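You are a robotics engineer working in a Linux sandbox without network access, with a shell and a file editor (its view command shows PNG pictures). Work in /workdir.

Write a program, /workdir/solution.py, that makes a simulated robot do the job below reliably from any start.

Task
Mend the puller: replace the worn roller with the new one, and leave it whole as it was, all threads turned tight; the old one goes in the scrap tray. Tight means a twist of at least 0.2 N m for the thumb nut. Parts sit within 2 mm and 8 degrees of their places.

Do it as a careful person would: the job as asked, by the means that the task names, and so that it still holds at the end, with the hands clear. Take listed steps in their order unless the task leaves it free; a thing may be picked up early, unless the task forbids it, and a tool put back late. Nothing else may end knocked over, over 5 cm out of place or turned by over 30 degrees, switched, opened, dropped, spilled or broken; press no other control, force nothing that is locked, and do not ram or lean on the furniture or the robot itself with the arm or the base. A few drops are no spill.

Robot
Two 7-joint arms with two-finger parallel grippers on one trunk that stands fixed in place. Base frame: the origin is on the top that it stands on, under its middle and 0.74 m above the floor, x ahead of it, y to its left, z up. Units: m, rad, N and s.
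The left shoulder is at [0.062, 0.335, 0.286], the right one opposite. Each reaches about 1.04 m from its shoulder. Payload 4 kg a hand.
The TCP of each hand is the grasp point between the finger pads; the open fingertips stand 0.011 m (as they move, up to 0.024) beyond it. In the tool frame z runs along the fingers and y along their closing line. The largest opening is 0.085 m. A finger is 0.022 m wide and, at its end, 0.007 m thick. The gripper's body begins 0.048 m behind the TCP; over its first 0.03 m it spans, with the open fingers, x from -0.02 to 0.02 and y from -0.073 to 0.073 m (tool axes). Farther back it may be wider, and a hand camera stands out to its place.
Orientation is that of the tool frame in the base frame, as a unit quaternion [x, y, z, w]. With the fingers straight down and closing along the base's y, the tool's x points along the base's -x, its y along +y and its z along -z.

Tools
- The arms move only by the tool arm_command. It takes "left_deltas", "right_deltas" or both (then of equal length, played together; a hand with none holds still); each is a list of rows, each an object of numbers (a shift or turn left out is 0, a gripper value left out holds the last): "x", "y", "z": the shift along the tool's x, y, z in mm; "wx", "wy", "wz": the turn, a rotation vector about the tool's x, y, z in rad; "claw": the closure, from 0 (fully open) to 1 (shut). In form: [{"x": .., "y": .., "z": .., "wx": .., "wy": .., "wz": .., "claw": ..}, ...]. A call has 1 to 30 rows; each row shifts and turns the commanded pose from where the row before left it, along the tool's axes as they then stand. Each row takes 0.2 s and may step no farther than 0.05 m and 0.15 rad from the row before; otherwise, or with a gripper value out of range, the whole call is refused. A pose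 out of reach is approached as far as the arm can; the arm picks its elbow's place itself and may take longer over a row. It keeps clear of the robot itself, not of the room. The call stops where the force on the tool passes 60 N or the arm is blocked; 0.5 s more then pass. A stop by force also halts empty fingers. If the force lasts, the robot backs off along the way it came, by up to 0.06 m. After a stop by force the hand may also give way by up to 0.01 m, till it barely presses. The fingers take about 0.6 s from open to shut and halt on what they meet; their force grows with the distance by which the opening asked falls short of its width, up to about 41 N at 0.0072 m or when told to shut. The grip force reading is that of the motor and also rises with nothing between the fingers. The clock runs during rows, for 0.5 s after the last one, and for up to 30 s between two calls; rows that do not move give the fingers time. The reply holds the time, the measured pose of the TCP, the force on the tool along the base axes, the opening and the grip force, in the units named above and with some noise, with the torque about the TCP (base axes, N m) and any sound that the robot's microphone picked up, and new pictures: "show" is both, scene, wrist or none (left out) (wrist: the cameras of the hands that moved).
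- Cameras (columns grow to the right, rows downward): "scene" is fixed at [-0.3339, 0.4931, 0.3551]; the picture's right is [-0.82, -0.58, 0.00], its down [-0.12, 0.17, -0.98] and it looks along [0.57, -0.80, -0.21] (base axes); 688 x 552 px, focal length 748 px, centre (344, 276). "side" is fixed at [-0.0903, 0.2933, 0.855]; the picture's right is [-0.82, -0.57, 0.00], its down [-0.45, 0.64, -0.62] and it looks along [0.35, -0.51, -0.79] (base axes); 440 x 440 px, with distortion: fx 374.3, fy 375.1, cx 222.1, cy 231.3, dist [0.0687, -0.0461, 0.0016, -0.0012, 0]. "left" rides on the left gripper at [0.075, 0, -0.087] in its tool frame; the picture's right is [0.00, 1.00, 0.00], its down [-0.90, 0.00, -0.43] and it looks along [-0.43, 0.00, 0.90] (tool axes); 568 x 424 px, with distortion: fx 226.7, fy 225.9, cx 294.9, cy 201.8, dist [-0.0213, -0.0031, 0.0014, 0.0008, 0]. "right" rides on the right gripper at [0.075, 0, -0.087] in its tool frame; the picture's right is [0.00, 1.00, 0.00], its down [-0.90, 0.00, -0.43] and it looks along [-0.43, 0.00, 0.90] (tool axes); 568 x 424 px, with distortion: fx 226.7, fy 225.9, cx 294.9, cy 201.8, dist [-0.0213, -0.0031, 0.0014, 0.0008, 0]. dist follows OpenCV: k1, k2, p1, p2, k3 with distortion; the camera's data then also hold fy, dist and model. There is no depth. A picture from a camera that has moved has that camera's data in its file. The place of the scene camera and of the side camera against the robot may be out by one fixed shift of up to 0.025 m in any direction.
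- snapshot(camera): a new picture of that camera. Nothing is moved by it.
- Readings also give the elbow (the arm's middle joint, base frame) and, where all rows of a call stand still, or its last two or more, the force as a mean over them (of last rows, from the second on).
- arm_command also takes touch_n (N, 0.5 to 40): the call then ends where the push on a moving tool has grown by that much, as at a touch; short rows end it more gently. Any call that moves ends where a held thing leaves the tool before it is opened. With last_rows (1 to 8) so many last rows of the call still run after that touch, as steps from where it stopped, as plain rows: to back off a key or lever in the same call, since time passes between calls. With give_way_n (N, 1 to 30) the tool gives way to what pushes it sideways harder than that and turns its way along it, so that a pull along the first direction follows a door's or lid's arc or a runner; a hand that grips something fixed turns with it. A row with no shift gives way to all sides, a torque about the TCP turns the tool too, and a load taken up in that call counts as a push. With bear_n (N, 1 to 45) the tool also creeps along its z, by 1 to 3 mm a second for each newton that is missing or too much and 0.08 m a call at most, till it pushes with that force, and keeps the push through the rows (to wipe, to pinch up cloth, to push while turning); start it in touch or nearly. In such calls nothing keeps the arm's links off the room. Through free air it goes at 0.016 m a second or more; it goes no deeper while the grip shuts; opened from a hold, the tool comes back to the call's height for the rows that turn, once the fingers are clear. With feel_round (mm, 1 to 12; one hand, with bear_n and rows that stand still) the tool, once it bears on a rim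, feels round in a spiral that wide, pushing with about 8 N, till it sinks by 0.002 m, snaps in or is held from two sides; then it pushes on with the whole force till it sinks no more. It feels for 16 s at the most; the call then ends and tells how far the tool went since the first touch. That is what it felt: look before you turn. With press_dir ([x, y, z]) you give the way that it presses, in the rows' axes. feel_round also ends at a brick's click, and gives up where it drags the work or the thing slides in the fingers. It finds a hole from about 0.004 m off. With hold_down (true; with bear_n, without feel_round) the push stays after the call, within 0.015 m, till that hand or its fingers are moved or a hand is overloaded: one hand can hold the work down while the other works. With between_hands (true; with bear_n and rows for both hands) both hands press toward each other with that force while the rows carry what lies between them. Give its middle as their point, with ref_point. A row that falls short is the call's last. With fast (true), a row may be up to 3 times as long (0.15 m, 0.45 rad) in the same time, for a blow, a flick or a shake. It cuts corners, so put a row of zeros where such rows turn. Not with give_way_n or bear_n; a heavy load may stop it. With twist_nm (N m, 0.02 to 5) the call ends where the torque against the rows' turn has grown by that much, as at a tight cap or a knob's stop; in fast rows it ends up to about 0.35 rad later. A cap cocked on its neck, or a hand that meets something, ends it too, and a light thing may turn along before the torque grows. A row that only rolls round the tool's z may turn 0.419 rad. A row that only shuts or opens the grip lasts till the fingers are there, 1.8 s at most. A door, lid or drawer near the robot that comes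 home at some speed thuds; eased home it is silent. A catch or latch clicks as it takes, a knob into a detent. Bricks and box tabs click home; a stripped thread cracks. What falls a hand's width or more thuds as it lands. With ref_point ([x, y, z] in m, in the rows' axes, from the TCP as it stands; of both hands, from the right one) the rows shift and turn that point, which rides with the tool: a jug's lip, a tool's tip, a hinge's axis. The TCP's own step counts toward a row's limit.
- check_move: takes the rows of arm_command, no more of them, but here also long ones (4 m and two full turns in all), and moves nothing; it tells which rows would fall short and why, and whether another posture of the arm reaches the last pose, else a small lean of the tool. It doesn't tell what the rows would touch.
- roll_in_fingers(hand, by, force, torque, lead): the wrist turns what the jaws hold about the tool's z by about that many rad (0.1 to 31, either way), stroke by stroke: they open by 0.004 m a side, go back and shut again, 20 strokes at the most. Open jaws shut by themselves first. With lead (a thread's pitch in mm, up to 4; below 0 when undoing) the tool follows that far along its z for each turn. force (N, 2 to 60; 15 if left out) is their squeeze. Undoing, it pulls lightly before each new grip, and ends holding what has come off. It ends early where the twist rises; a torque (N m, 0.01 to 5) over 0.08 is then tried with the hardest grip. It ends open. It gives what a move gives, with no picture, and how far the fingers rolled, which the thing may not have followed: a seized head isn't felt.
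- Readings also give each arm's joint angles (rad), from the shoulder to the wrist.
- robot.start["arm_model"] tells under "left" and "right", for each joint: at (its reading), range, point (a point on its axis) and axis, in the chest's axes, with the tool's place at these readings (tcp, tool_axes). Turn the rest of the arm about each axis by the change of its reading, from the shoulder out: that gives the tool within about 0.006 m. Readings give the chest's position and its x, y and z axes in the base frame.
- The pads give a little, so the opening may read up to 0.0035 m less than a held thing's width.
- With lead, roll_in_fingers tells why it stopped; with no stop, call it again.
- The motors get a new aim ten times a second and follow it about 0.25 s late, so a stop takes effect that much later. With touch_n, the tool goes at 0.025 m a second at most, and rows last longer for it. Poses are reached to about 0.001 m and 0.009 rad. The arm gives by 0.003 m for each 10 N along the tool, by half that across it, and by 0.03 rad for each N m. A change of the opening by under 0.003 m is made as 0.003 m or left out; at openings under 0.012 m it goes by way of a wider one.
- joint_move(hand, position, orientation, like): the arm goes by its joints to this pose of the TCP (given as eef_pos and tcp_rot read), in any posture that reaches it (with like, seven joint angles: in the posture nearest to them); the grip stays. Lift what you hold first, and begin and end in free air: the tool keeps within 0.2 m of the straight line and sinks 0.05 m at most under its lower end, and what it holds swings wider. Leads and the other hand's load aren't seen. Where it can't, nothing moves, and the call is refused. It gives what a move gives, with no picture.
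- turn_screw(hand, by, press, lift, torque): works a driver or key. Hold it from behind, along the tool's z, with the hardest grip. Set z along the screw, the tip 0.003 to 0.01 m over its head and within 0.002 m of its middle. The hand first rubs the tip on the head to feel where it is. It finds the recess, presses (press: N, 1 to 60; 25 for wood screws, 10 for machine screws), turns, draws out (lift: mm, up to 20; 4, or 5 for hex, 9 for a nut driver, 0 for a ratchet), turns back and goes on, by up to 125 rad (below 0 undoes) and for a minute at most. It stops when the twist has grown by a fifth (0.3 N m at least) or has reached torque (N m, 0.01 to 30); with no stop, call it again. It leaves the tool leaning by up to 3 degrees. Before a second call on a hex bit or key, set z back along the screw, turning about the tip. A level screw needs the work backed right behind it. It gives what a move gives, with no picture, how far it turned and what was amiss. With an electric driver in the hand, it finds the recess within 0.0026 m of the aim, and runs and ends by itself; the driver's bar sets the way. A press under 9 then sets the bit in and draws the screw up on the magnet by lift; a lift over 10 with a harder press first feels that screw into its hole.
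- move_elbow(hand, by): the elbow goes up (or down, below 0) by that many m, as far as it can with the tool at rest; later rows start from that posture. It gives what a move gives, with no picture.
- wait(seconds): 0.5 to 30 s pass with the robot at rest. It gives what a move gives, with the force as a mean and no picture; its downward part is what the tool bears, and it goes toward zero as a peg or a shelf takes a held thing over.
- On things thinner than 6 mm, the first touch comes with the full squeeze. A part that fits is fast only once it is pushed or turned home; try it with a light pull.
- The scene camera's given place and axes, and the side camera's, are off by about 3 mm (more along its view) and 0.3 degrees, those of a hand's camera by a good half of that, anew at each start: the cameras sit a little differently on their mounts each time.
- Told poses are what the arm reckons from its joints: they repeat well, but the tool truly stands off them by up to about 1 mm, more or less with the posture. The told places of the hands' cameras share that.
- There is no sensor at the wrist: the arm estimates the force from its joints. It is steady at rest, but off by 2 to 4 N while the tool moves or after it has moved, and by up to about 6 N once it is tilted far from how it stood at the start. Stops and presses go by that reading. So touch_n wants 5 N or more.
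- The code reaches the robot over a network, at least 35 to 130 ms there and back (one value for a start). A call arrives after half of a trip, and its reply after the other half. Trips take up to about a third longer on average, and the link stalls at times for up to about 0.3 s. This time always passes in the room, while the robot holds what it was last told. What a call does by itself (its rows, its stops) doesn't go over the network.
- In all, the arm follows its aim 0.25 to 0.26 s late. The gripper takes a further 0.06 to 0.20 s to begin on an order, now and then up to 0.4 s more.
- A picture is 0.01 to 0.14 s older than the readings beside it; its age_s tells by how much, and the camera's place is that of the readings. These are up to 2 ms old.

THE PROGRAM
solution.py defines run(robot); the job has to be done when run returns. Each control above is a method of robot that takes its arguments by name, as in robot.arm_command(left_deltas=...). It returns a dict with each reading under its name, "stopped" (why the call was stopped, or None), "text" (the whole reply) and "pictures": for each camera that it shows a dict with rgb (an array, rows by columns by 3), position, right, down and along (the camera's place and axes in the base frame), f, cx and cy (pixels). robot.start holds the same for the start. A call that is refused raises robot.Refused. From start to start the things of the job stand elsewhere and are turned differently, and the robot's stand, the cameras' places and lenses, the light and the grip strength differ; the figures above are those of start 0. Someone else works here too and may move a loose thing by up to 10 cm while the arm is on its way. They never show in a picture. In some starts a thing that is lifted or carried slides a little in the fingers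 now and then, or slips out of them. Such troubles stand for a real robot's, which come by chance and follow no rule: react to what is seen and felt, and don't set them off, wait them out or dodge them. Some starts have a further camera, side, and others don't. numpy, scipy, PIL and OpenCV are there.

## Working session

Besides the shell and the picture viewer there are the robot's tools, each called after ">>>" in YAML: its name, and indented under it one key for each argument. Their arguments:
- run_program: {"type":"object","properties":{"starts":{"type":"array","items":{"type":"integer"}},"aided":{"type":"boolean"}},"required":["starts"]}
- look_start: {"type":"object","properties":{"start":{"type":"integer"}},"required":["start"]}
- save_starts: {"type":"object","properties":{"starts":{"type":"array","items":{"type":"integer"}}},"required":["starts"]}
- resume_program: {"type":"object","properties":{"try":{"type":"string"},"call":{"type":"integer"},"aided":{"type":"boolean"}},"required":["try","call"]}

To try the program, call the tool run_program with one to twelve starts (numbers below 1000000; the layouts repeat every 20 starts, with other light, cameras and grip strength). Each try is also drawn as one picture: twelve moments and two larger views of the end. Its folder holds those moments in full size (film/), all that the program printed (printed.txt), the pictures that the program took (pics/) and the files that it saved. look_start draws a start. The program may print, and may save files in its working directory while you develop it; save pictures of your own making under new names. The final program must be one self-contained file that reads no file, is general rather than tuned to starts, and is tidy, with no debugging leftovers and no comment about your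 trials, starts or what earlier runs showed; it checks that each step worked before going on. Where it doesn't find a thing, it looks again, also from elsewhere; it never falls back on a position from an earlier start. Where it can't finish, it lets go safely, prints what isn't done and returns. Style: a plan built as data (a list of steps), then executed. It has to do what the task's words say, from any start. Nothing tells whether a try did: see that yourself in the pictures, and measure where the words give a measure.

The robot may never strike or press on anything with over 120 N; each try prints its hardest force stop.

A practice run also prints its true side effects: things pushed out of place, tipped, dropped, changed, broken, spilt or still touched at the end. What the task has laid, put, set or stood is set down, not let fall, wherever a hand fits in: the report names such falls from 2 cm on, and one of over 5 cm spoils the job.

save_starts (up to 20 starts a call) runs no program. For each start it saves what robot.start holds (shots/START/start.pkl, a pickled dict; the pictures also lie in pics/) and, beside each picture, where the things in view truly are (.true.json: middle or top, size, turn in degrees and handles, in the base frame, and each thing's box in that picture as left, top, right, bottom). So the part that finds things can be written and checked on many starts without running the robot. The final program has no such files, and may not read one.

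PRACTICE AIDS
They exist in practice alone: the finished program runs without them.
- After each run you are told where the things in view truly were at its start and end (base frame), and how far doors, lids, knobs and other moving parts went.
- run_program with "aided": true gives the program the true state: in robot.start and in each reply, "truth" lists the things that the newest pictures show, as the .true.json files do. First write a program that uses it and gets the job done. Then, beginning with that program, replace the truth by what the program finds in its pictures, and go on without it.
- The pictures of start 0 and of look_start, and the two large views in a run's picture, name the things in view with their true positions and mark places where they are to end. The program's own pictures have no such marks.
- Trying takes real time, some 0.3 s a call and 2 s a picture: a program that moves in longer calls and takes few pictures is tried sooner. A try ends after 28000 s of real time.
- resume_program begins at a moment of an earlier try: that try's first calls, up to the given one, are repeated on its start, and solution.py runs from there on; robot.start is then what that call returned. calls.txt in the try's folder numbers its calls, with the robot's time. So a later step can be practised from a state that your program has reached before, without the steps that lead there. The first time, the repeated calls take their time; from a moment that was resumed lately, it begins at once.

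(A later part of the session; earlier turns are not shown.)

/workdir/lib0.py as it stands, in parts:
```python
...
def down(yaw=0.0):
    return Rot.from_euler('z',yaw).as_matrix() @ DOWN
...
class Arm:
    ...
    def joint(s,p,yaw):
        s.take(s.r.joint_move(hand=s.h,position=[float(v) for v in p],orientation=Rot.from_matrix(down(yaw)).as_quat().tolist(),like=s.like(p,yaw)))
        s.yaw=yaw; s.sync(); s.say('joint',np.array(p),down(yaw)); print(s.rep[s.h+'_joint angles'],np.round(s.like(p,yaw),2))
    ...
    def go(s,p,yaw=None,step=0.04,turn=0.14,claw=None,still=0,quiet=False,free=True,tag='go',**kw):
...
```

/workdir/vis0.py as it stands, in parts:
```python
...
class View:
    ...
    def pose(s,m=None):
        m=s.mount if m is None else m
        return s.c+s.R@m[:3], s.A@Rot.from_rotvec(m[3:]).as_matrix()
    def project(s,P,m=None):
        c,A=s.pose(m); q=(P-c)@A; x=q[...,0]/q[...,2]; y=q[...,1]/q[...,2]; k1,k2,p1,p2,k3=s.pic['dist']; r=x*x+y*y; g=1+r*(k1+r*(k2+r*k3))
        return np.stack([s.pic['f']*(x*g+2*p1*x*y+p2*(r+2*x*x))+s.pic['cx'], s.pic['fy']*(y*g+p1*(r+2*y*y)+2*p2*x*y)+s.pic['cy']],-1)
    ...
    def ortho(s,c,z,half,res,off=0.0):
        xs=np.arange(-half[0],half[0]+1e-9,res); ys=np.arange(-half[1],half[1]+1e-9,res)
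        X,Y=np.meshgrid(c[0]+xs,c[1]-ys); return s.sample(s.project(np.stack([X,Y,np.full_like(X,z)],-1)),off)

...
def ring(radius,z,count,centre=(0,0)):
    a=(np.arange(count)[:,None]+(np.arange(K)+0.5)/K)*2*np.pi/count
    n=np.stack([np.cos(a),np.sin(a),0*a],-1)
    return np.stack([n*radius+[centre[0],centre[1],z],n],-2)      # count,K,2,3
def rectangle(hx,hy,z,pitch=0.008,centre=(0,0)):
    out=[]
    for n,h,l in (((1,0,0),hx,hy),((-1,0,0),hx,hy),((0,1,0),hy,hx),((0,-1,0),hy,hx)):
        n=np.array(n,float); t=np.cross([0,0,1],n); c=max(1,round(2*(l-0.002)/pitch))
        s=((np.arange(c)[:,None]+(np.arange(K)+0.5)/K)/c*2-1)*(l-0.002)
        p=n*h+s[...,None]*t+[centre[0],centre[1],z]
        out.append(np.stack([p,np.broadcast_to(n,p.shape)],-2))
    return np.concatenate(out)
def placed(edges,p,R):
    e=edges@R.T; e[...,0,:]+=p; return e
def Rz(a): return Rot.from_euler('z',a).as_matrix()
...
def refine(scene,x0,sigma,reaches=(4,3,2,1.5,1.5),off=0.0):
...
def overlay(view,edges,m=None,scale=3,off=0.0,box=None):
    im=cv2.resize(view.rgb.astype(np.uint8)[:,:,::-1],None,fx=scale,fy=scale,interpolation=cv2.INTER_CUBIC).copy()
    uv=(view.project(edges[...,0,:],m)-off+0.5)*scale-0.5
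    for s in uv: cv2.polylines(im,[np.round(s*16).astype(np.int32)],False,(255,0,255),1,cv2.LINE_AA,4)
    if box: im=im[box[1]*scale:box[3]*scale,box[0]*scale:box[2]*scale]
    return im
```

View /workdir/v/a.png

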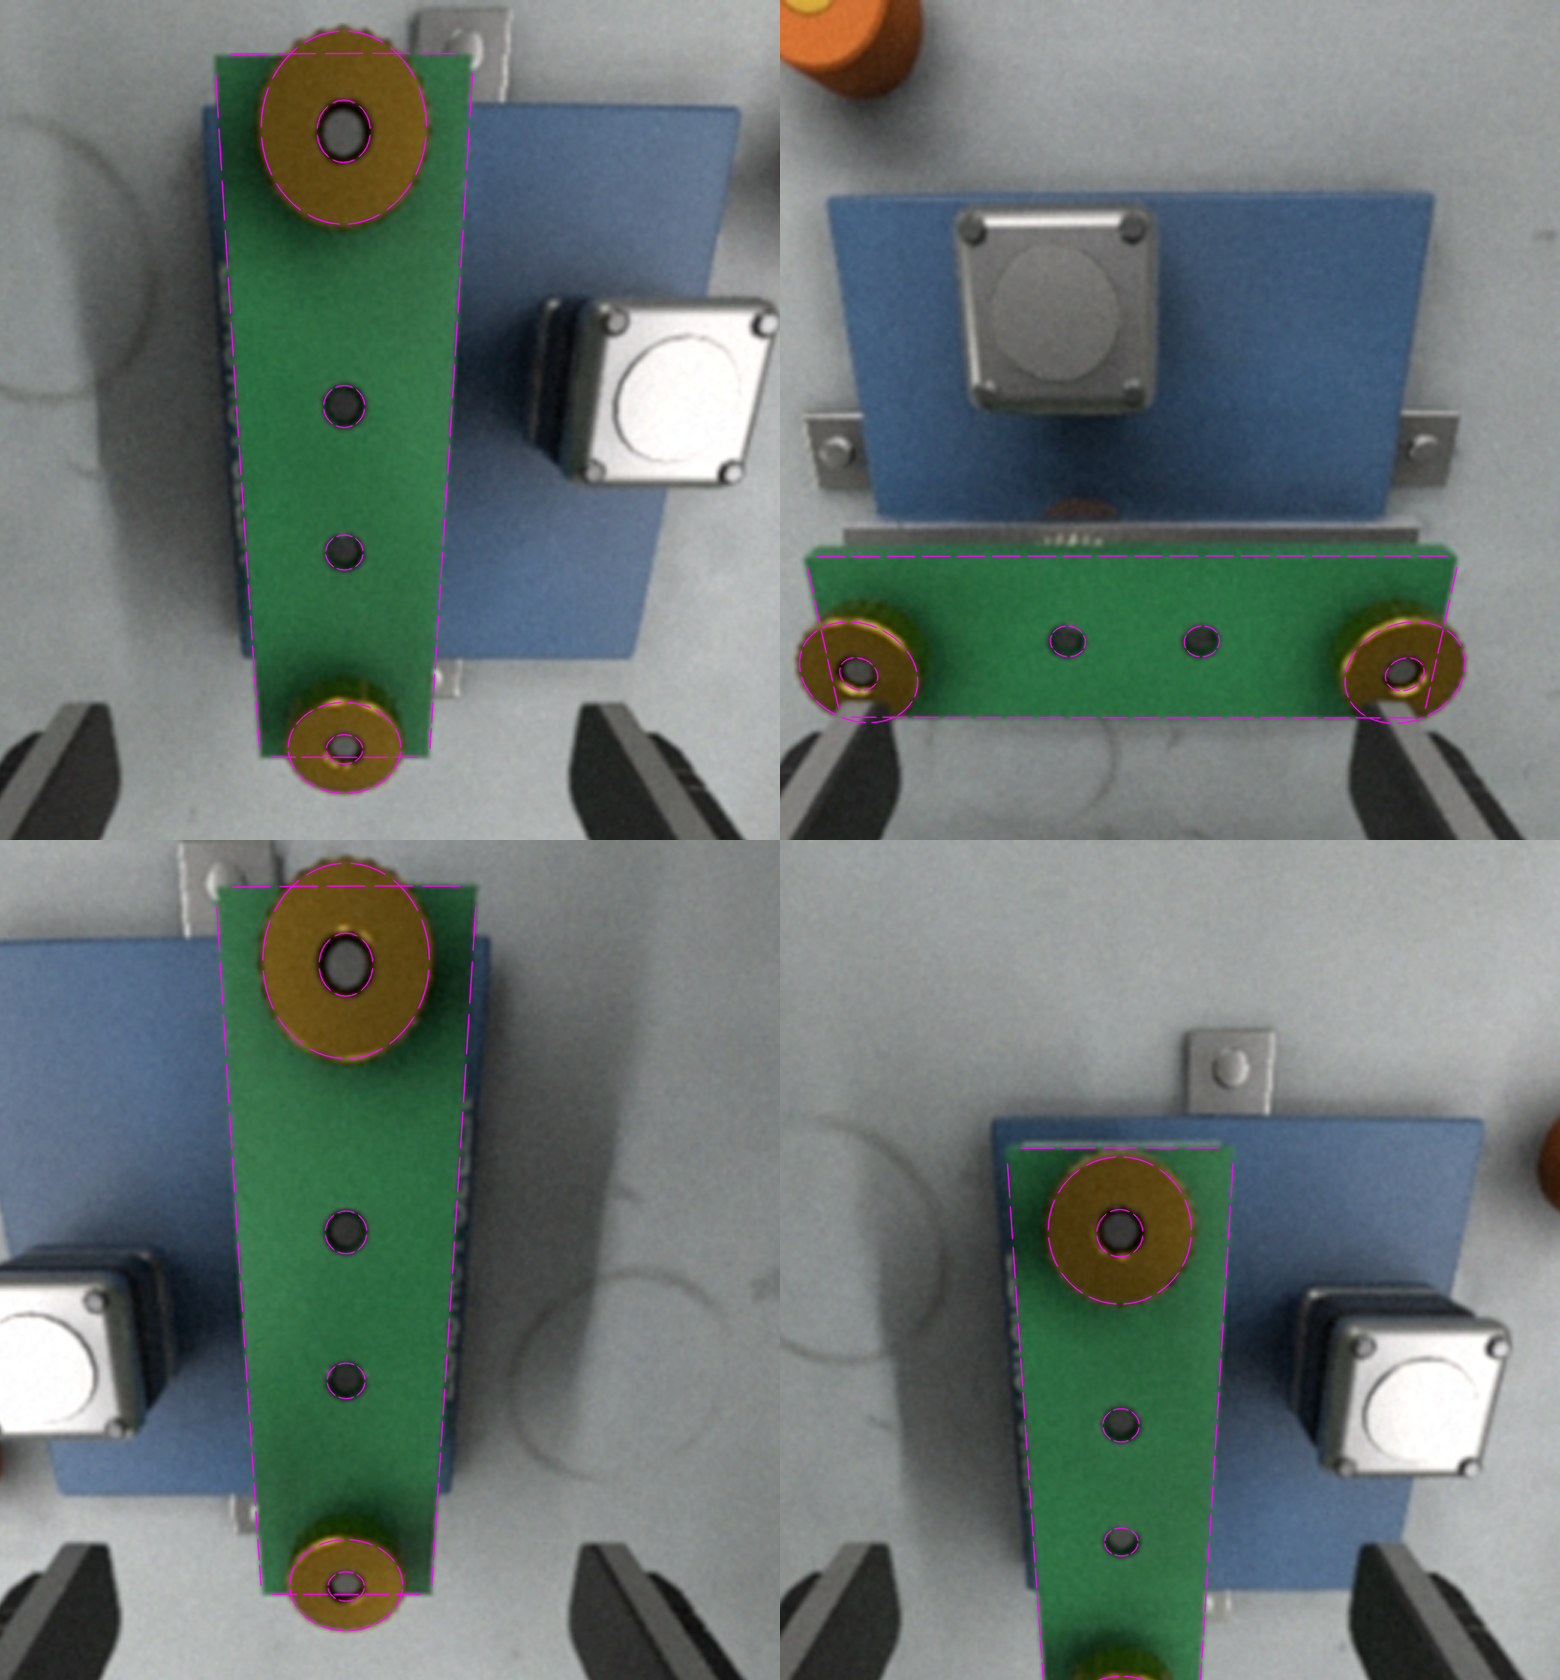

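```bash
cd /workdir; cat > /tmp/a.py <<'E'
import sys,glob; sys.path.insert(0,'/workdir')
from vis0 import *
names='hx hy rh y1 y2 rn rnh zn ys bx0 bx1 by'.split()
d0=np.array([0.022,0.074,0.0042,0.015,-0.017,0.013,0.0042,0.090,0.06,-0.030,0.100,0.085])
def model(d):
    hx,hy,rh,y1,y2,rn,rnh,zn,ys,bx0,bx1,by=d; zc=0.075
    def rect(hx,hy,z,n,centre=(0,0),h0=None):
        e=rectangle(h0[0],h0[1],z,pitch=n); e[...,0,0]*=hx/h0[0]; e[...,0,1]*=hy/h0[1]; e[...,0,0]+=centre[0]; return e
    c=rect(hx,hy,zc,0.008,h0=(0.022,0.074)); c=c[(abs(c[:,2,1,0])>0.5)|(abs(c[:,2,0,0])>0.012)]
    b=rect((bx1-bx0)/2,by,0.014,0.016,((bx0+bx1)/2,0),h0=(0.065,0.085)); b=b[b[:,2,1,0]>-0.5]; b=b[(b[:,2,0,0]>0.035)]
    return np.concatenate([c,b,ring(rh,zc,6,(0,y1)),ring(rh,zc,6,(0,y2))]+[ring(r,zn,c,(0,y)) for y in(-ys,ys) for r,c in((rn,12),(rnh,6))])
out=[]
for f in sorted(glob.glob('runs/009*/log.pkl')+glob.glob('runs/010*/log.pkl')):
    L=pickle.load(open(f,'rb')); V=[View(p) for p in L[3:]]
    c=[t['centre'] for p in L for t in p['truth'] if t['name']=='gear cover'][0]
    n0=len(model(d0))
    def scene(x):
        M=model(x[9:]); return [(v,placed(M,np.array([x[0],x[1],0]),Rz(x[2])),x[3:9]) for v in V]
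    x0=np.r_[c[0],c[1],np.zeros(7),d0]
    x,r,w=refine(scene,x0,[0.01,0.01,0.05]+[0.002]*3+[0.003]*3+[0.001]*9+[0.002]*3,reaches=(6,4,3,2,1.5,1.5),off=0.5)
    print(f[5:16],(x-x0)*1000,'%.2f'%np.median(abs(r[w>0.3]))); out.append(x-x0)
print(names); print((np.median(out,0)+x0)[9:]*1000, np.mean(out,0)[:9]*1000,np.std(out,0)*1000)
E
time python3 /tmp/a.py
```

```text
009_start20 [ 0.42  0.39 -0.85 -1.63 -0.25  0.53 -1.16  2.29 -4.25  0.1   0.32  0.15  0.09 -0.06  0.53 -0.96 -0.53  0.31  0.   -0.12 -5.09] 0.20
009_start21 [ 0.09 -0.42  2.43  2.63  0.22 -5.3  -0.85 -1.39 -1.01  0.04 -0.13  0.02  0.11 -0.    0.65 -1.   -0.67  0.05  0.   -0.38 -5.27] 0.24
009_start22 [-0.2   0.44  0.27 -0.17 -0.05 -1.2  -3.47 -0.67  3.   -0.03 -0.14  0.1  -0.   -0.01  0.58 -0.99 -0.67  0.01  0.   -0.52 -5.44] 0.20
009_start23 [ 0.59 -0.3  -3.29  1.7   0.12 -0.61 -1.13 -0.28  1.47  0.06  0.33  0.2   0.14  0.06  0.6  -0.97 -0.57  0.35  0.   -0.1  -5.12] 0.20
010_start24 [ 0.13 -0.02 -3.74 -0.76 -0.15  1.34 -1.57 -1.74  4.72  0.09 -0.09  0.02  0.04 -0.09  0.56 -1.01 -0.25 -0.12 -0.   -0.36 -5.34] 0.25
010_start25 [ 0.15 -0.1   2.16  3.2   0.12 -1.57 -0.23  1.73 -2.92  0.01 -0.04  0.12  0.04  0.06  0.65 -0.98 -0.56  0.11  0.   -0.55 -5.33] 0.23
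010_start26 [ 0.43  0.07 -2.9  -1.56  0.13  1.42 -0.33 -1.31 -0.66  0.03  0.05  0.16 -0.01 -0.01  0.56 -0.98 -0.52  0.04 -0.   -0.27 -5.34] 0.19
010_start27 [ 0.57  0.35 -2.11 -0.02 -0.6  -1.   -3.9   0.24  0.94 -0.12 -0.47  0.04 -0.08  0.08  0.54 -1.01 -0.65 -0.26  0.   -0.75 -5.62] 0.19
010_start28 [-0.09 -0.26 -1.84 -0.49 -0.63  1.79 -1.77 -0.65  6.84  0.1  -0.06 -0.02 -0.02 -0.05  0.67 -1.   -0.49  0.02  0.   -0.44 -5.3 ] 0.25
010_start29 [-0.3   0.4  -0.72  0.46 -0.1  -0.26 -5.2  -3.02  0.36 -0.08 -0.48 -0.03 -0.07  0.04  0.52 -1.03 -0.78 -0.23 -0.   -1.03 -5.67] 0.24
010_start30 [-0.24  0.09  2.31 -0.79 -0.48  0.65 -0.92  1.56 -5.48  0.07  0.35  0.15 -0.02 -0.13  0.56 -0.94 -0.26  0.17 -0.   -0.05 -5.14] 0.21
010_start31 [ 0.36  0.11  0.23  2.48  0.32  0.89 -1.22  2.1   0.89  0.02 -0.14  0.12  0.01  0.06  0.58 -0.95 -0.63  0.06 -0.   -0.41 -5.38] 0.21
010_start32 [-0.06 -0.41  3.03  1.79 -0.04  1.85 -1.   -0.77  0.67 -0.09 -0.32  0.14 -0.06  0.08  0.48 -1.01 -0.71 -0.12 -0.   -0.75 -5.62] 0.20
010_start34 [-0.02  0.14  3.52 -0.16 -1.01  0.51 -4.19 -2.95 -1.07 -0.08 -0.39  0.14 -0.07  0.08  0.54 -1.02 -0.68 -0.21 -0.   -0.8  -5.62] 0.19
010_start35 [ 0.07  0.15  0.92 -1.24 -0.21  2.56 -0.69  0.09  1.34  0.06  0.27  0.16  0.01 -0.1   0.53 -0.96 -0.47  0.28 -0.   -0.03 -5.09] 0.22
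010_start36 [ 0.11 -0.05 -4.06 -0.93  1.16  1.92  1.16 -0.26  2.61  0.06 -0.17  0.03 -0.02 -0.04  0.54 -0.97 -0.47 -0.09 -0.   -0.23 -5.29] 0.30
['hx', 'hy', 'rh', 'y1', 'y2', 'rn', 'rnh', 'zn', 'ys', 'bx0', 'bx1', 'by']
[ 22.03  73.89   4.32  14.99 -17.    13.56   3.21  89.43  60.03 -30.    99.6   79.66] [ 0.13  0.04 -0.29  0.28 -0.09  0.22 -1.65 -0.32  0.47] [0.27 0.27 2.45 1.53 0.47 1.86 1.63 1.57 3.03 0.07 0.27 0.07 0.06 0.07 0.05 0.03 0.14 0.18 0.   0.28 0.19]
real	0m11.320s
user	0m11.346s
sys	0m0.152s
```

```bash
cd /workdir; cat >> vis0.py <<'E'
def puller_model():
    zc=0.075
    c=rectangle(0.022,0.074,zc); c=c[(abs(c[:,2,1,0])>0.5)|(abs(c[:,2,0,0])>0.012)]
    b=rectangle(0.065,0.080,0.014,0.016,(0.035,0)); b=b[b[:,2,0,0]>0.035]
    return np.concatenate([c,b,ring(0.0043,zc,6,(0,0.015)),ring(0.0043,zc,6,(0,-0.017))]+[ring(r,z,c,(0,y)) for y in(-0.06,0.06) for r,z,c in((0.0135,0.0893,12),(0.0032,0.0885,6))])
def calib(pics,c):
    V=[View(p) for p in pics]; M=puller_model()
    scene=lambda x:[(v,placed(M,np.array([x[0],x[1],0]),Rz(x[2])),x[3:]) for v in V]
    return refine(scene,np.array([c[0],c[1],0,0,0,0,0,0,0]),[0.01,0.01,0.05]+[0.002]*3+[0.003]*3,reaches=(6,4,3,2,1.5,1.5),off=0.5)
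def plate(): return np.concatenate([rectangle(0.022,0.074,0)]+[ring(0.0043,0,6,(0,y)) for y in (-0.06,-0.017,0.015,0.06)])
def tip(w): return 0.011+(np.sqrt(0.05714**2-(w/2-0.0049)**2)-0.04304)*0.93
MODELS={'thumb nut':(np.concatenate([ring(0.0134,-0.0007,16),ring(0.0045,0,8)]),0.026,0.015,0.012),
 'spacer':(np.concatenate([ring(0.0076,0,12),ring(0.0043,0,8)]),0.0151,0.014,0.011),
 'small gear':(np.concatenate([ring(0.0135,0,10),ring(0.0043,0,8)]),0.026,0.010,0.008),
 'large gear':(np.concatenate([ring(0.0185,0,10),ring(0.0043,0,8)]),0.036,0.010,0.008),
 'worn roller':(np.concatenate([ring(0.018,0,16),ring(0.008,0,12),ring(0.0043,0,8)]),0.036,0.03,0.018),
 'gear cover':(plate(),0.044,0.008,0.0065),'bearing plate':(plate(),0.044,0.008,0.0065)}
MODELS['roller']=MODELS['worn roller']
E
cat > /tmp/a.py <<'E'
import sys,glob; sys.path.insert(0,'/workdir')
from vis0 import *
L=pickle.load(open('runs/007_start5/log.pkl','rb'))
x,r,w=calib(L[1:6],(0.29,0.025)); print(x*1000); mount=x[3:]; cx=x[:2]
L+=pickle.load(open('runs/008_start5/log.pkl','rb'))
ims=[]
for i,p in enumerate(L):
    for key in ('grip','lifted','over park','hover'):
        if p['tag'].endswith(key):
            name=p['tag'][:-len(key)-1]; M,wd,h,depth=MODELS[name]; v=View(p,mount)
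            top=v.p+v.R[:,2]*(tip(wd)-depth)
            scene=lambda x:[(v,placed(M,top+x[:3],Rot.from_rotvec(x[3:]).as_matrix()),None)]
            pl=len(M)>50
            x,r,w=refine(scene,np.zeros(6),[0.0005,0.002,0.001]+([0.05,0.005,0.005] if pl else [0.01,0.01,1e-6]),reaches=(3,2,1.5,1.5),off=0.5)
            print(i,p['tag'].ljust(24),x*1000,'tcp',v.p*1000,'med %.2f'%np.median(abs(r[w>0.3])),'inl %.2f'%np.mean(w*(abs(r)<0.6)))
            if key in('lifted','hover'): ims.append(overlay(v,scene(x)[0][1],off=0.5,scale=4,box=(255,200,335,290)))
while len(ims)%5: ims.append(ims[0]*0)
cv2.imwrite('v/a.png',np.vstack([np.hstack(ims[i:i+5]) for i in range(0,len(ims),5)]))
E
time python3 /tmp/a.py
```

```text
[289.38  24.7    4.52   0.76  -0.77  -3.2    1.2    1.13   0.55]
10 thumb nut lifted         [-0.12 -0.8   0.44 -5.72  2.49  0.  ] tcp [290.4 -34.4 139.6] med 0.29 inl 0.79
11 thumb nut over park      [-0.25 -0.73  0.61 -4.4   0.02  0.  ] tcp [290.5 164.3  31.7] med 0.17 inl 0.87
17 thumb nut lifted         [-0.05 -0.49 -0.15 -4.27  1.99 -0.  ] tcp [290.1  84.9 140. ] med 0.33 inl 0.75
18 thumb nut over park      [-0.23 -0.68 -0.26 -4.1   0.4   0.  ] tcp [290.  209.9  31.7] med 0.40 inl 0.62
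22 gear cover grip          [-0.12 -0.31  0.58 -1.14 -1.65  6.17] tcp [289.5  25.5  90.1] med 0.17 inl 0.81
23 gear cover lifted        [-0.11  0.11  0.99  2.5   0.43  6.66] tcp [290.2  25.5 140.2] med 0.22 inl 0.75
24 gear cover over park     [-0.33 -0.98  0.16  1.84  1.71  5.83] tcp [124.2  99.4  28. ] med 0.17 inl 0.92
28 spacer grip              [ 0.31  0.02  0.17  2.19 -0.15 -0.  ] tcp [289.7 -34.5  80.8] med 0.42 inl 0.63
29 spacer lifted            [-0.21 -1.27 -0.36  1.72 -0.94 -0.  ] tcp [289.9 -34.7 140.5] med 0.20 inl 0.75
30 spacer over park         [-0.28 -1.53 -0.66  4.1   0.97  0.  ] tcp [360.1 165.1  31.6] med 0.21 inl 0.75
34 spacer grip              [ 0.04 -0.16 -0.17  0.69 -0.31 -0.  ] tcp [289.8  85.3  79.9] med 0.48 inl 0.57
35 spacer lifted            [-0.27 -1.27 -0.81  4.15 -0.06 -0.  ] tcp [289.6  84.9 140. ] med 0.23 inl 0.70
36 spacer over park         [-0.21 -0.88 -0.3   1.32  1.74  0.  ] tcp [360.3 210.1  31.9] med 0.21 inl 0.79
40 small gear grip          [-0.18 -0.34  0.44 -3.03 -0.1   0.  ] tcp [289.5   7.7  78.8] med 0.25 inl 0.74
41 small gear lifted        [-0.15 -0.34  0.23 -1.41  1.13  0.  ] tcp [289.6   7.8 140.3] med 0.25 inl 0.75
42 small gear over park     [-0.26 -0.93 -0.61  3.25 -0.07 -0.  ] tcp [210.1 165.3  30. ] med 0.27 inl 0.73
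46 large gear grip          [ 0.04 -1.18 -0.46  3.27 -0.52  0.  ] tcp [290.1  40.1  77.6] med 0.34 inl 0.63
47 large gear lifted        [-0.18 -1.1  -0.31  0.3  -1.55 -0.  ] tcp [289.9  40.3 139.8] med 0.64 inl 0.44
48 large gear over park     [-0.13 -1.03 -0.49  0.63 -0.36 -0.  ] tcp [210.3 215.3  29.2] med 0.56 inl 0.48
52 bearing plate grip       [-0.16 -0.24  1.11  3.07 -1.64  5.06] tcp [290.2  24.8  68.2] med 0.24 inl 0.87
53 bearing plate lifted     [-0.09 -0.28  0.99  4.57 -1.75  5.4 ] tcp [290.   24.9 140.5] med 0.18 inl 0.98
54 bearing plate over park  [-0.17 -0.34  1.03  4.93 -1.83 -1.76] tcp [195.   40.3  28.7] med 0.25 inl 0.95
58 worn roller grip         [-0.32 -1.03 -0.9   3.07  0.71 -0.  ] tcp [290.2  40.1  48.9] med 0.18 inl 0.70
59 worn roller lifted       [-0.29 -1.21 -0.99  4.64 -1.68 -0.  ] tcp [290.   39.9 140. ] med 0.29 inl 0.87
60 worn roller over park    [-0.28 -0.97 -0.67 -1.12  0.27 -0.  ] tcp [ 360.1 -130.9   43.6] med 0.27 inl 0.86
67 roller hover             [-0.17  0.14 -0.9   2.05 -2.57 -0.  ] tcp [289.1  39.1 112. ] med 0.41 inl 0.70
71 bearing plate hover      [-0.07 -1.04  0.12  0.88 -1.69  0.82] tcp [289.8  25.1 113.9] med 0.20 inl 0.94
75 large gear hover         [-0.42 -0.93 -0.41 -0.21  3.44  0.  ] tcp [289.4  40.1 101.1] med 0.50 inl 0.50
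78 small gear hover         [-0.23 -0.01  0.48 -2.38  0.37 -0.  ] tcp [290.8   8.9 102.7] med 0.30 inl 0.72
81 spacer hover             [-0.35 -1.32 -0.6   2.78 -0.12 -0.  ] tcp [289.9  85.2 118. ] med 0.19 inl 0.70
85 spacer hover             [-0.13 -1.23 -0.49  2.22  0.18  0.  ] tcp [289.8 -34.4 117.7] med 0.18 inl 0.75
88 gear cover hover         [-0.07 -0.16  0.58 -3.22 -1.85  8.04] tcp [289.7  25.3 114.2] med 0.21 inl 0.82
91 thumb nut hover          [-0.14 -0.37  0.22 -4.86 -0.24 -0.  ] tcp [290.   85.1 117.2] med 0.28 inl 0.67
107 thumb nut hover          [ 0.05 -0.56  0.27 -4.51 -1.11 -0.  ] tcp [290.7 -34.9 118. ] med 0.39 inl 0.82
real	0m2.273s
user	0m1.918s
sys	0m0.575s
```

View /workdir/v/a.png

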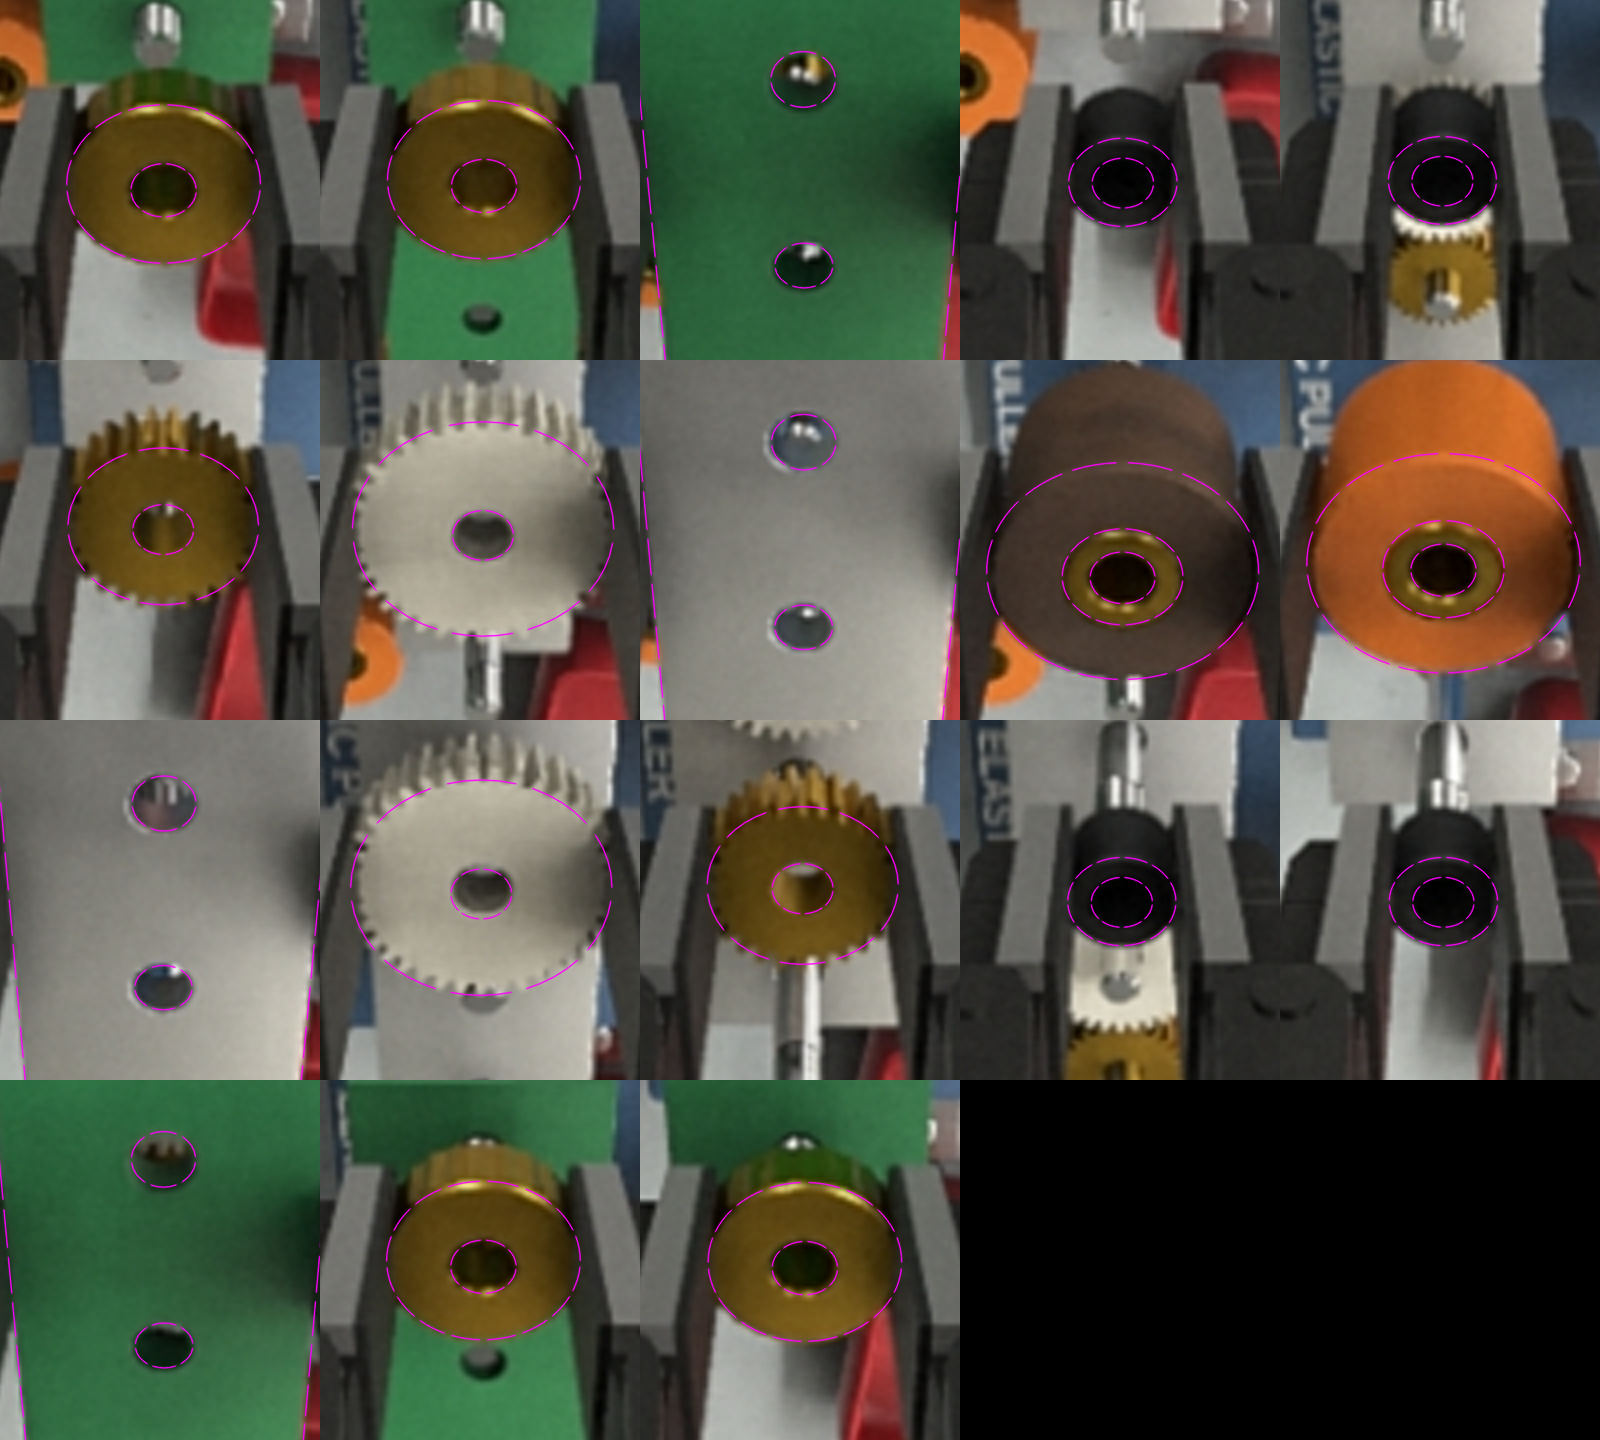

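```bash
cd /workdir; cat > /tmp/a.py <<'E'
import sys,glob; sys.path.insert(0,'/workdir')
from vis0 import *
rows=[]
for f in sorted(glob.glob('runs/009*/log.pkl')+glob.glob('runs/010*/log.pkl'))[1::4]:
    L=pickle.load(open(f,'rb'))
    rows.append(np.hstack([View(p).ortho((0.25,-0.02),0,(0.35,0.44),0.002,0.5).clip(0,255).astype(np.uint8)[:,:,::-1] for p in L[:5]]))
cv2.imwrite('v/a.png',np.vstack(rows))
E
time python3 /tmp/a.py
```

```text
real	0m0.938s
user	0m0.948s
sys	0m0.208s
```

View /workdir/v/a.png

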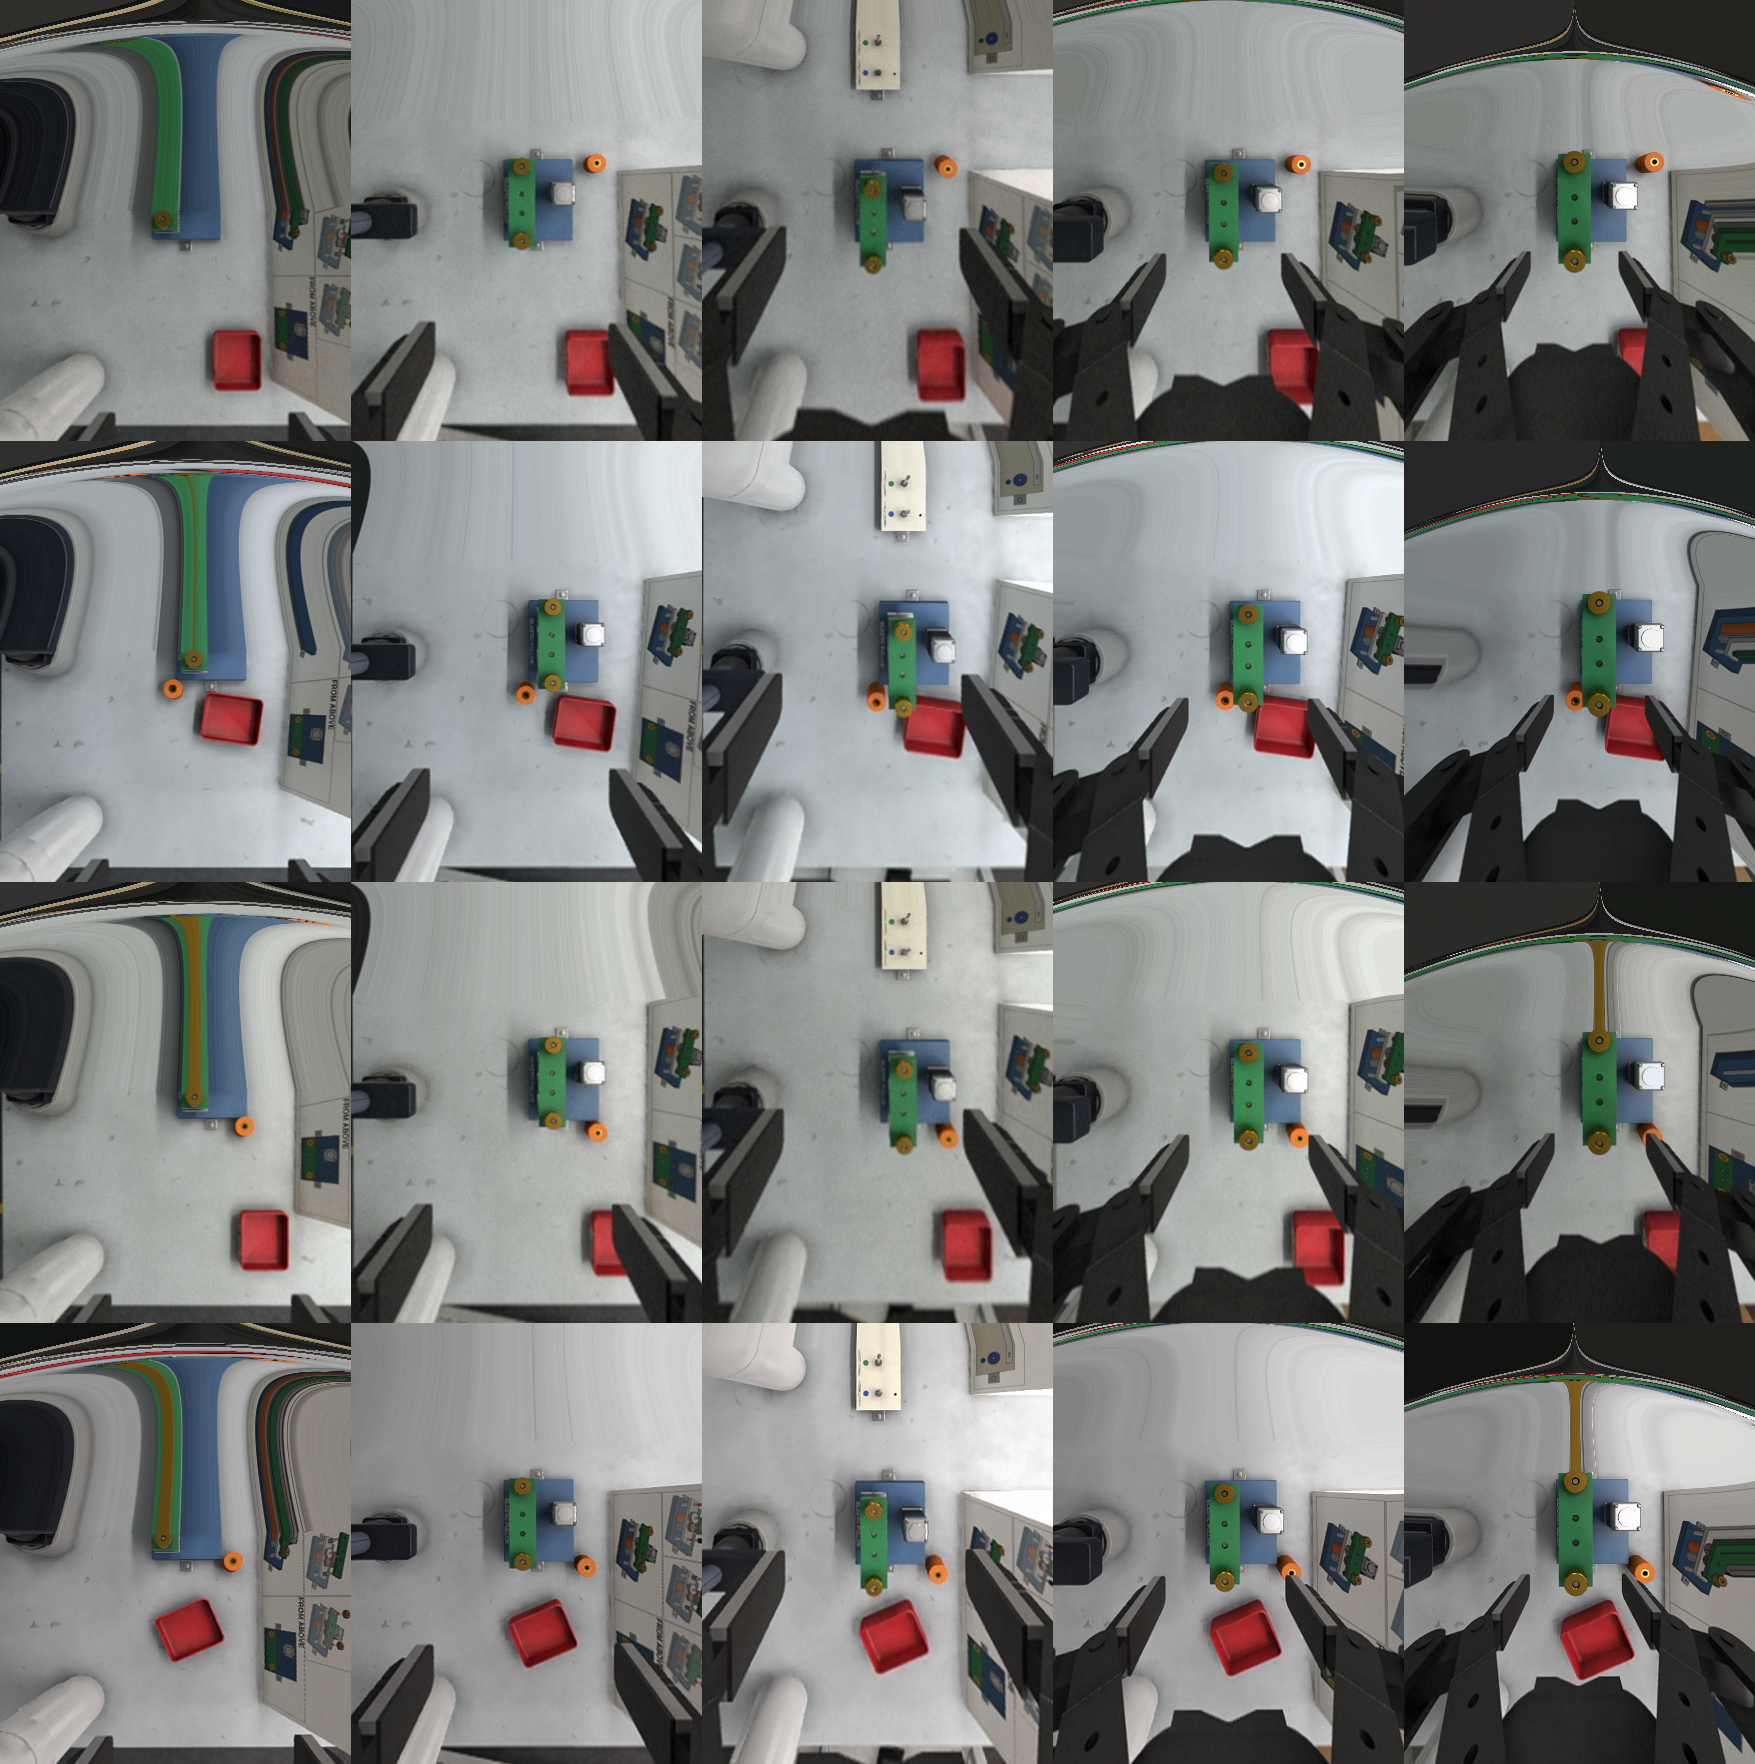

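```bash
cd /workdir; cat > /tmp/a.py <<'E'
import sys,glob; sys.path.insert(0,'/workdir')
from vis0 import *
from scipy import ndimage as ndi
def table_mask(v,thr=0.022):
    lg=np.log(cv2.GaussianBlur(v.rgb,(0,0),1.0)+20)
    g=np.sqrt((cv2.Sobel(lg,-1,1,0)**2+cv2.Sobel(lg,-1,0,1)**2).max(-1))/8
    grey=(np.ptp(lg,axis=-1)<0.2)&(lg.mean(-1)>np.log(75))
    calm=ndi.binary_erosion(grey&(g<thr),iterations=2,border_value=1)
    lab,n=ndi.label(calm); big=np.argmax(np.bincount(lab.ravel())[1:])+1
    m=ndi.binary_dilation(lab==big,iterations=3)
    isl,n=ndi.label(~m); idx=np.arange(1,n+1)
    weak=(ndi.maximum(g,isl,idx)<0.09)&(ndi.sum(~grey,isl,idx)<3)&(ndi.sum(~m,isl,idx)<1500)
    return m|np.r_[False,weak][isl],g
ims=[]
X,Y=np.meshgrid(np.arange(-0.1,0.65,0.003),np.arange(0.44,-0.46,-0.003)); P=np.stack([X,Y,0*X],-1)
for f in sorted(glob.glob('runs/009*/log.pkl')+glob.glob('runs/010*/log.pkl')):
    L=pickle.load(open(f,'rb')); free=np.zeros(X.shape,int); col=np.zeros(X.shape+(3,)); cnt=np.zeros(X.shape)
    for p in L[:3]:
        v=View(p); m,g=table_mask(v); uv=v.project(P)-0.5; c,A=v.pose(); q=(P-c)@A
        ok=(uv>0).all(-1)&(uv<[567,423]).all(-1)&(np.hypot(q[...,0],q[...,1])<1.8*q[...,2])
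        i=np.round(uv*ok[...,None]).astype(int); free+=m[i[...,1],i[...,0]]&ok
        w=ok*(i[...,1]<235)*(q[...,2]**-8.0); col+=v.rgb[i[...,1],i[...,0]]*w[...,None]; cnt+=w
    im=(col/(cnt[...,None]+1e-9))[:,:,::-1]; im[free>0]*=[0.6,1,0.6]; ims.append(im.astype(np.uint8))
ims+=[ims[0]*0]*2
cv2.imwrite('v/a.png',np.vstack([np.hstack(ims[i:i+6]) for i in range(0,18,6)]))
E
time python3 /tmp/a.py
```

```text
real	0m4.056s
user	0m3.974s
sys	0m0.231s
```

View /workdir/v/a.png

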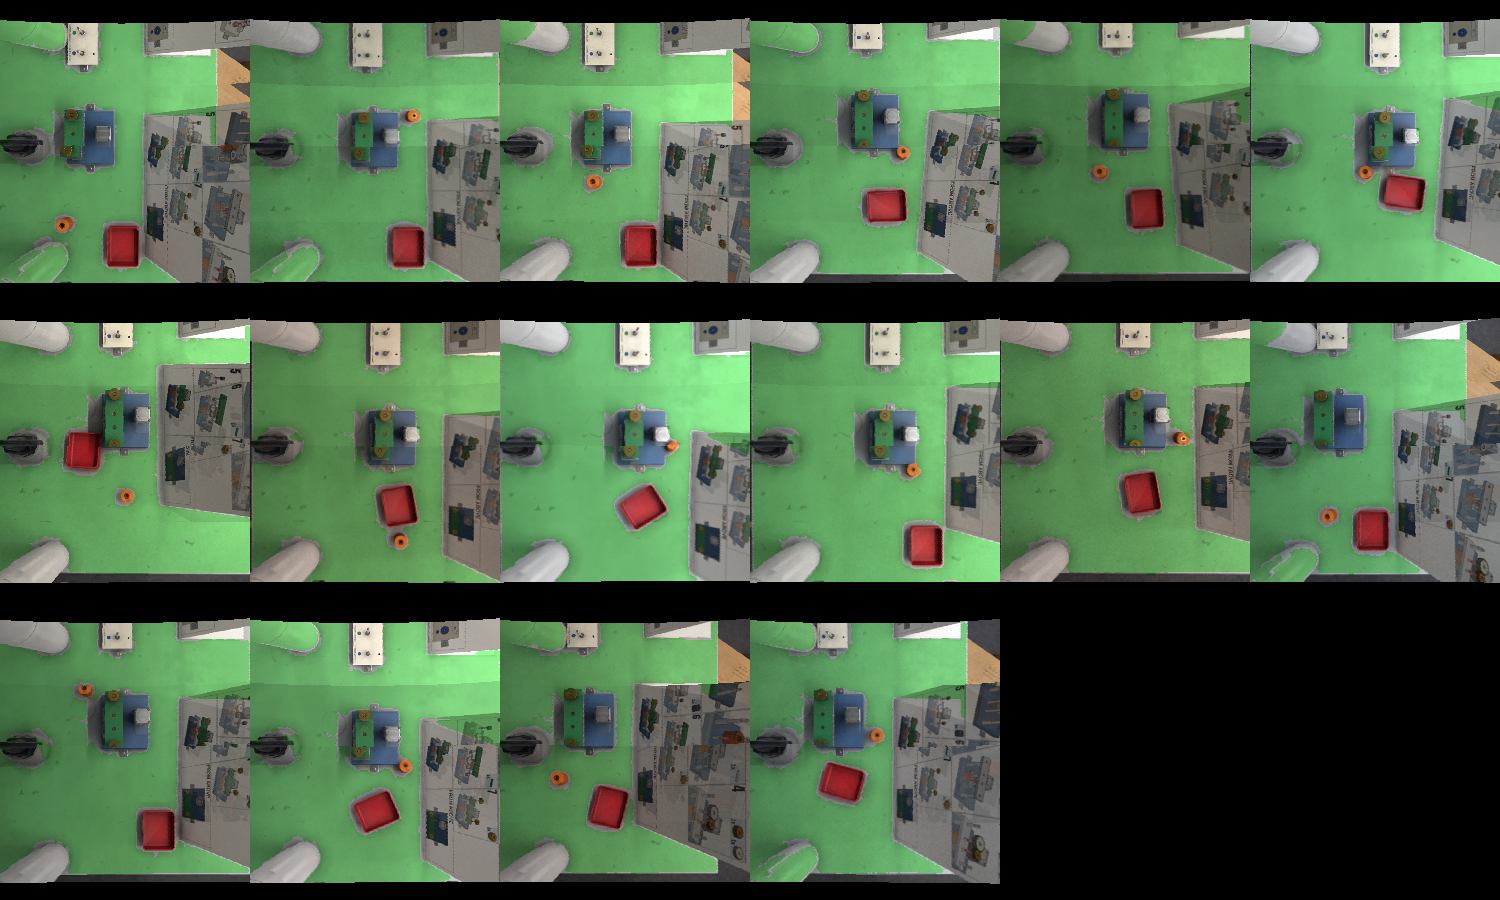

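```bash
cd /workdir; cat lib0.py > solution.py; cat >> solution.py <<'E'
def ori(yaw,lean): return down(yaw)@Rot.from_euler('y',lean).as_matrix()
def path(A,way,step=0.04,turn=0.14):
    out=[]; Ri=A.cR; pi=A.cp.copy()
    for a,b in zip(way,way[1:]):
        a=np.array(a,float); b=np.array(b,float)
        n=max(1,int(np.ceil(max(np.linalg.norm(b[:3]-a[:3])/step,np.hypot(*(b[3:]-a[3:]))/turn))))
        for i in range(n):
            q=a+(b-a)*(i+1)/n; Rn=ori(q[3],q[4])
            rv=np.round(Rot.from_matrix(Ri.T@Rn).as_rotvec(),3); d=np.round(Ri.T@(q[:3]-pi)*1000,1)
            out.append(dict(zip(('x','y','z','wx','wy','wz'),map(float,[*d,*rv])))); pi=pi+Ri@d/1000; Ri=Ri@Rot.from_rotvec(rv).as_matrix()
    return out
def run(robot):
    O=Arm(robot,'left'); L=Arm(robot,'right')
    O.go([O.p[0],O.p[1],0.42],quiet=True); O.joint([0.40,0.45,0.42],0.9)
    L.go([L.p[0],L.p[1],0.42],quiet=True); L.joint([0.30,-0.12,0.30],Y)
    here=[0.30,-0.12,0.30,Y,0]
    def chk(tag,way,**k):
        r=robot.check_move(right_deltas=path(L,[here]+way,**k))
        print(tag,{k:v for k,v in r.items() if not k.startswith(('left_','right_','chest','truth'))})
    d=np.radians
    chk('fine',[[0.14,0.04,0.14,Y,0],[0.14,0.04,0.048,Y,0]])
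    chk('fine long',[[0.14,0.04,0.14,Y,0],[0.14,0.04,0.048,Y,0]],step=1,turn=3)
    chk('vertical near',[[0.101,-0.23,0.14,Y,0],[0.101,-0.23,0.03,Y,0]])
    for yaw,lean in ((-112,-30),(-112,30),(-150,35),(-150,-35),(-70,35),(-70,-35)):
        chk(f'lean {yaw} {lean}',[[0.2,-0.1,0.14,d(yaw),d(lean)],[0.101,-0.23,0.12,d(yaw),d(lean)],[0.101,-0.23,0.032,d(yaw),d(lean)]],step=0.1,turn=0.4)
    for yaw in (-45,0,30,-225,-270,-290):
        chk(f'yaw {yaw}',[[0.14,-0.035,0.14,Y,0],[0.14,-0.035,0.10,Y,0],[0.14,-0.035,0.10,d(yaw),0]],step=0.1,turn=0.4)
    r=robot.arm_command(right_deltas=[{'x':0.0}],show='wrist'); print(list(r['pictures']),r['t'])
    r=robot.arm_command(right_deltas=[{'claw':0.5}],show='wrist'); print(list(r['pictures']),r['t'])
    r=robot.arm_command(right_deltas=[{'z':5.0,'claw':0.2}],show='wrist'); print(list(r['pictures']),r['t'],r['right_opening'])
    print(robot.start['arm_model']['right'])
E
grep -n -i -B1 -A28 'tight' runs/00[4-6]*/printed.txt | cut -c1-220 | tail -70
```

```text
(no output)
```

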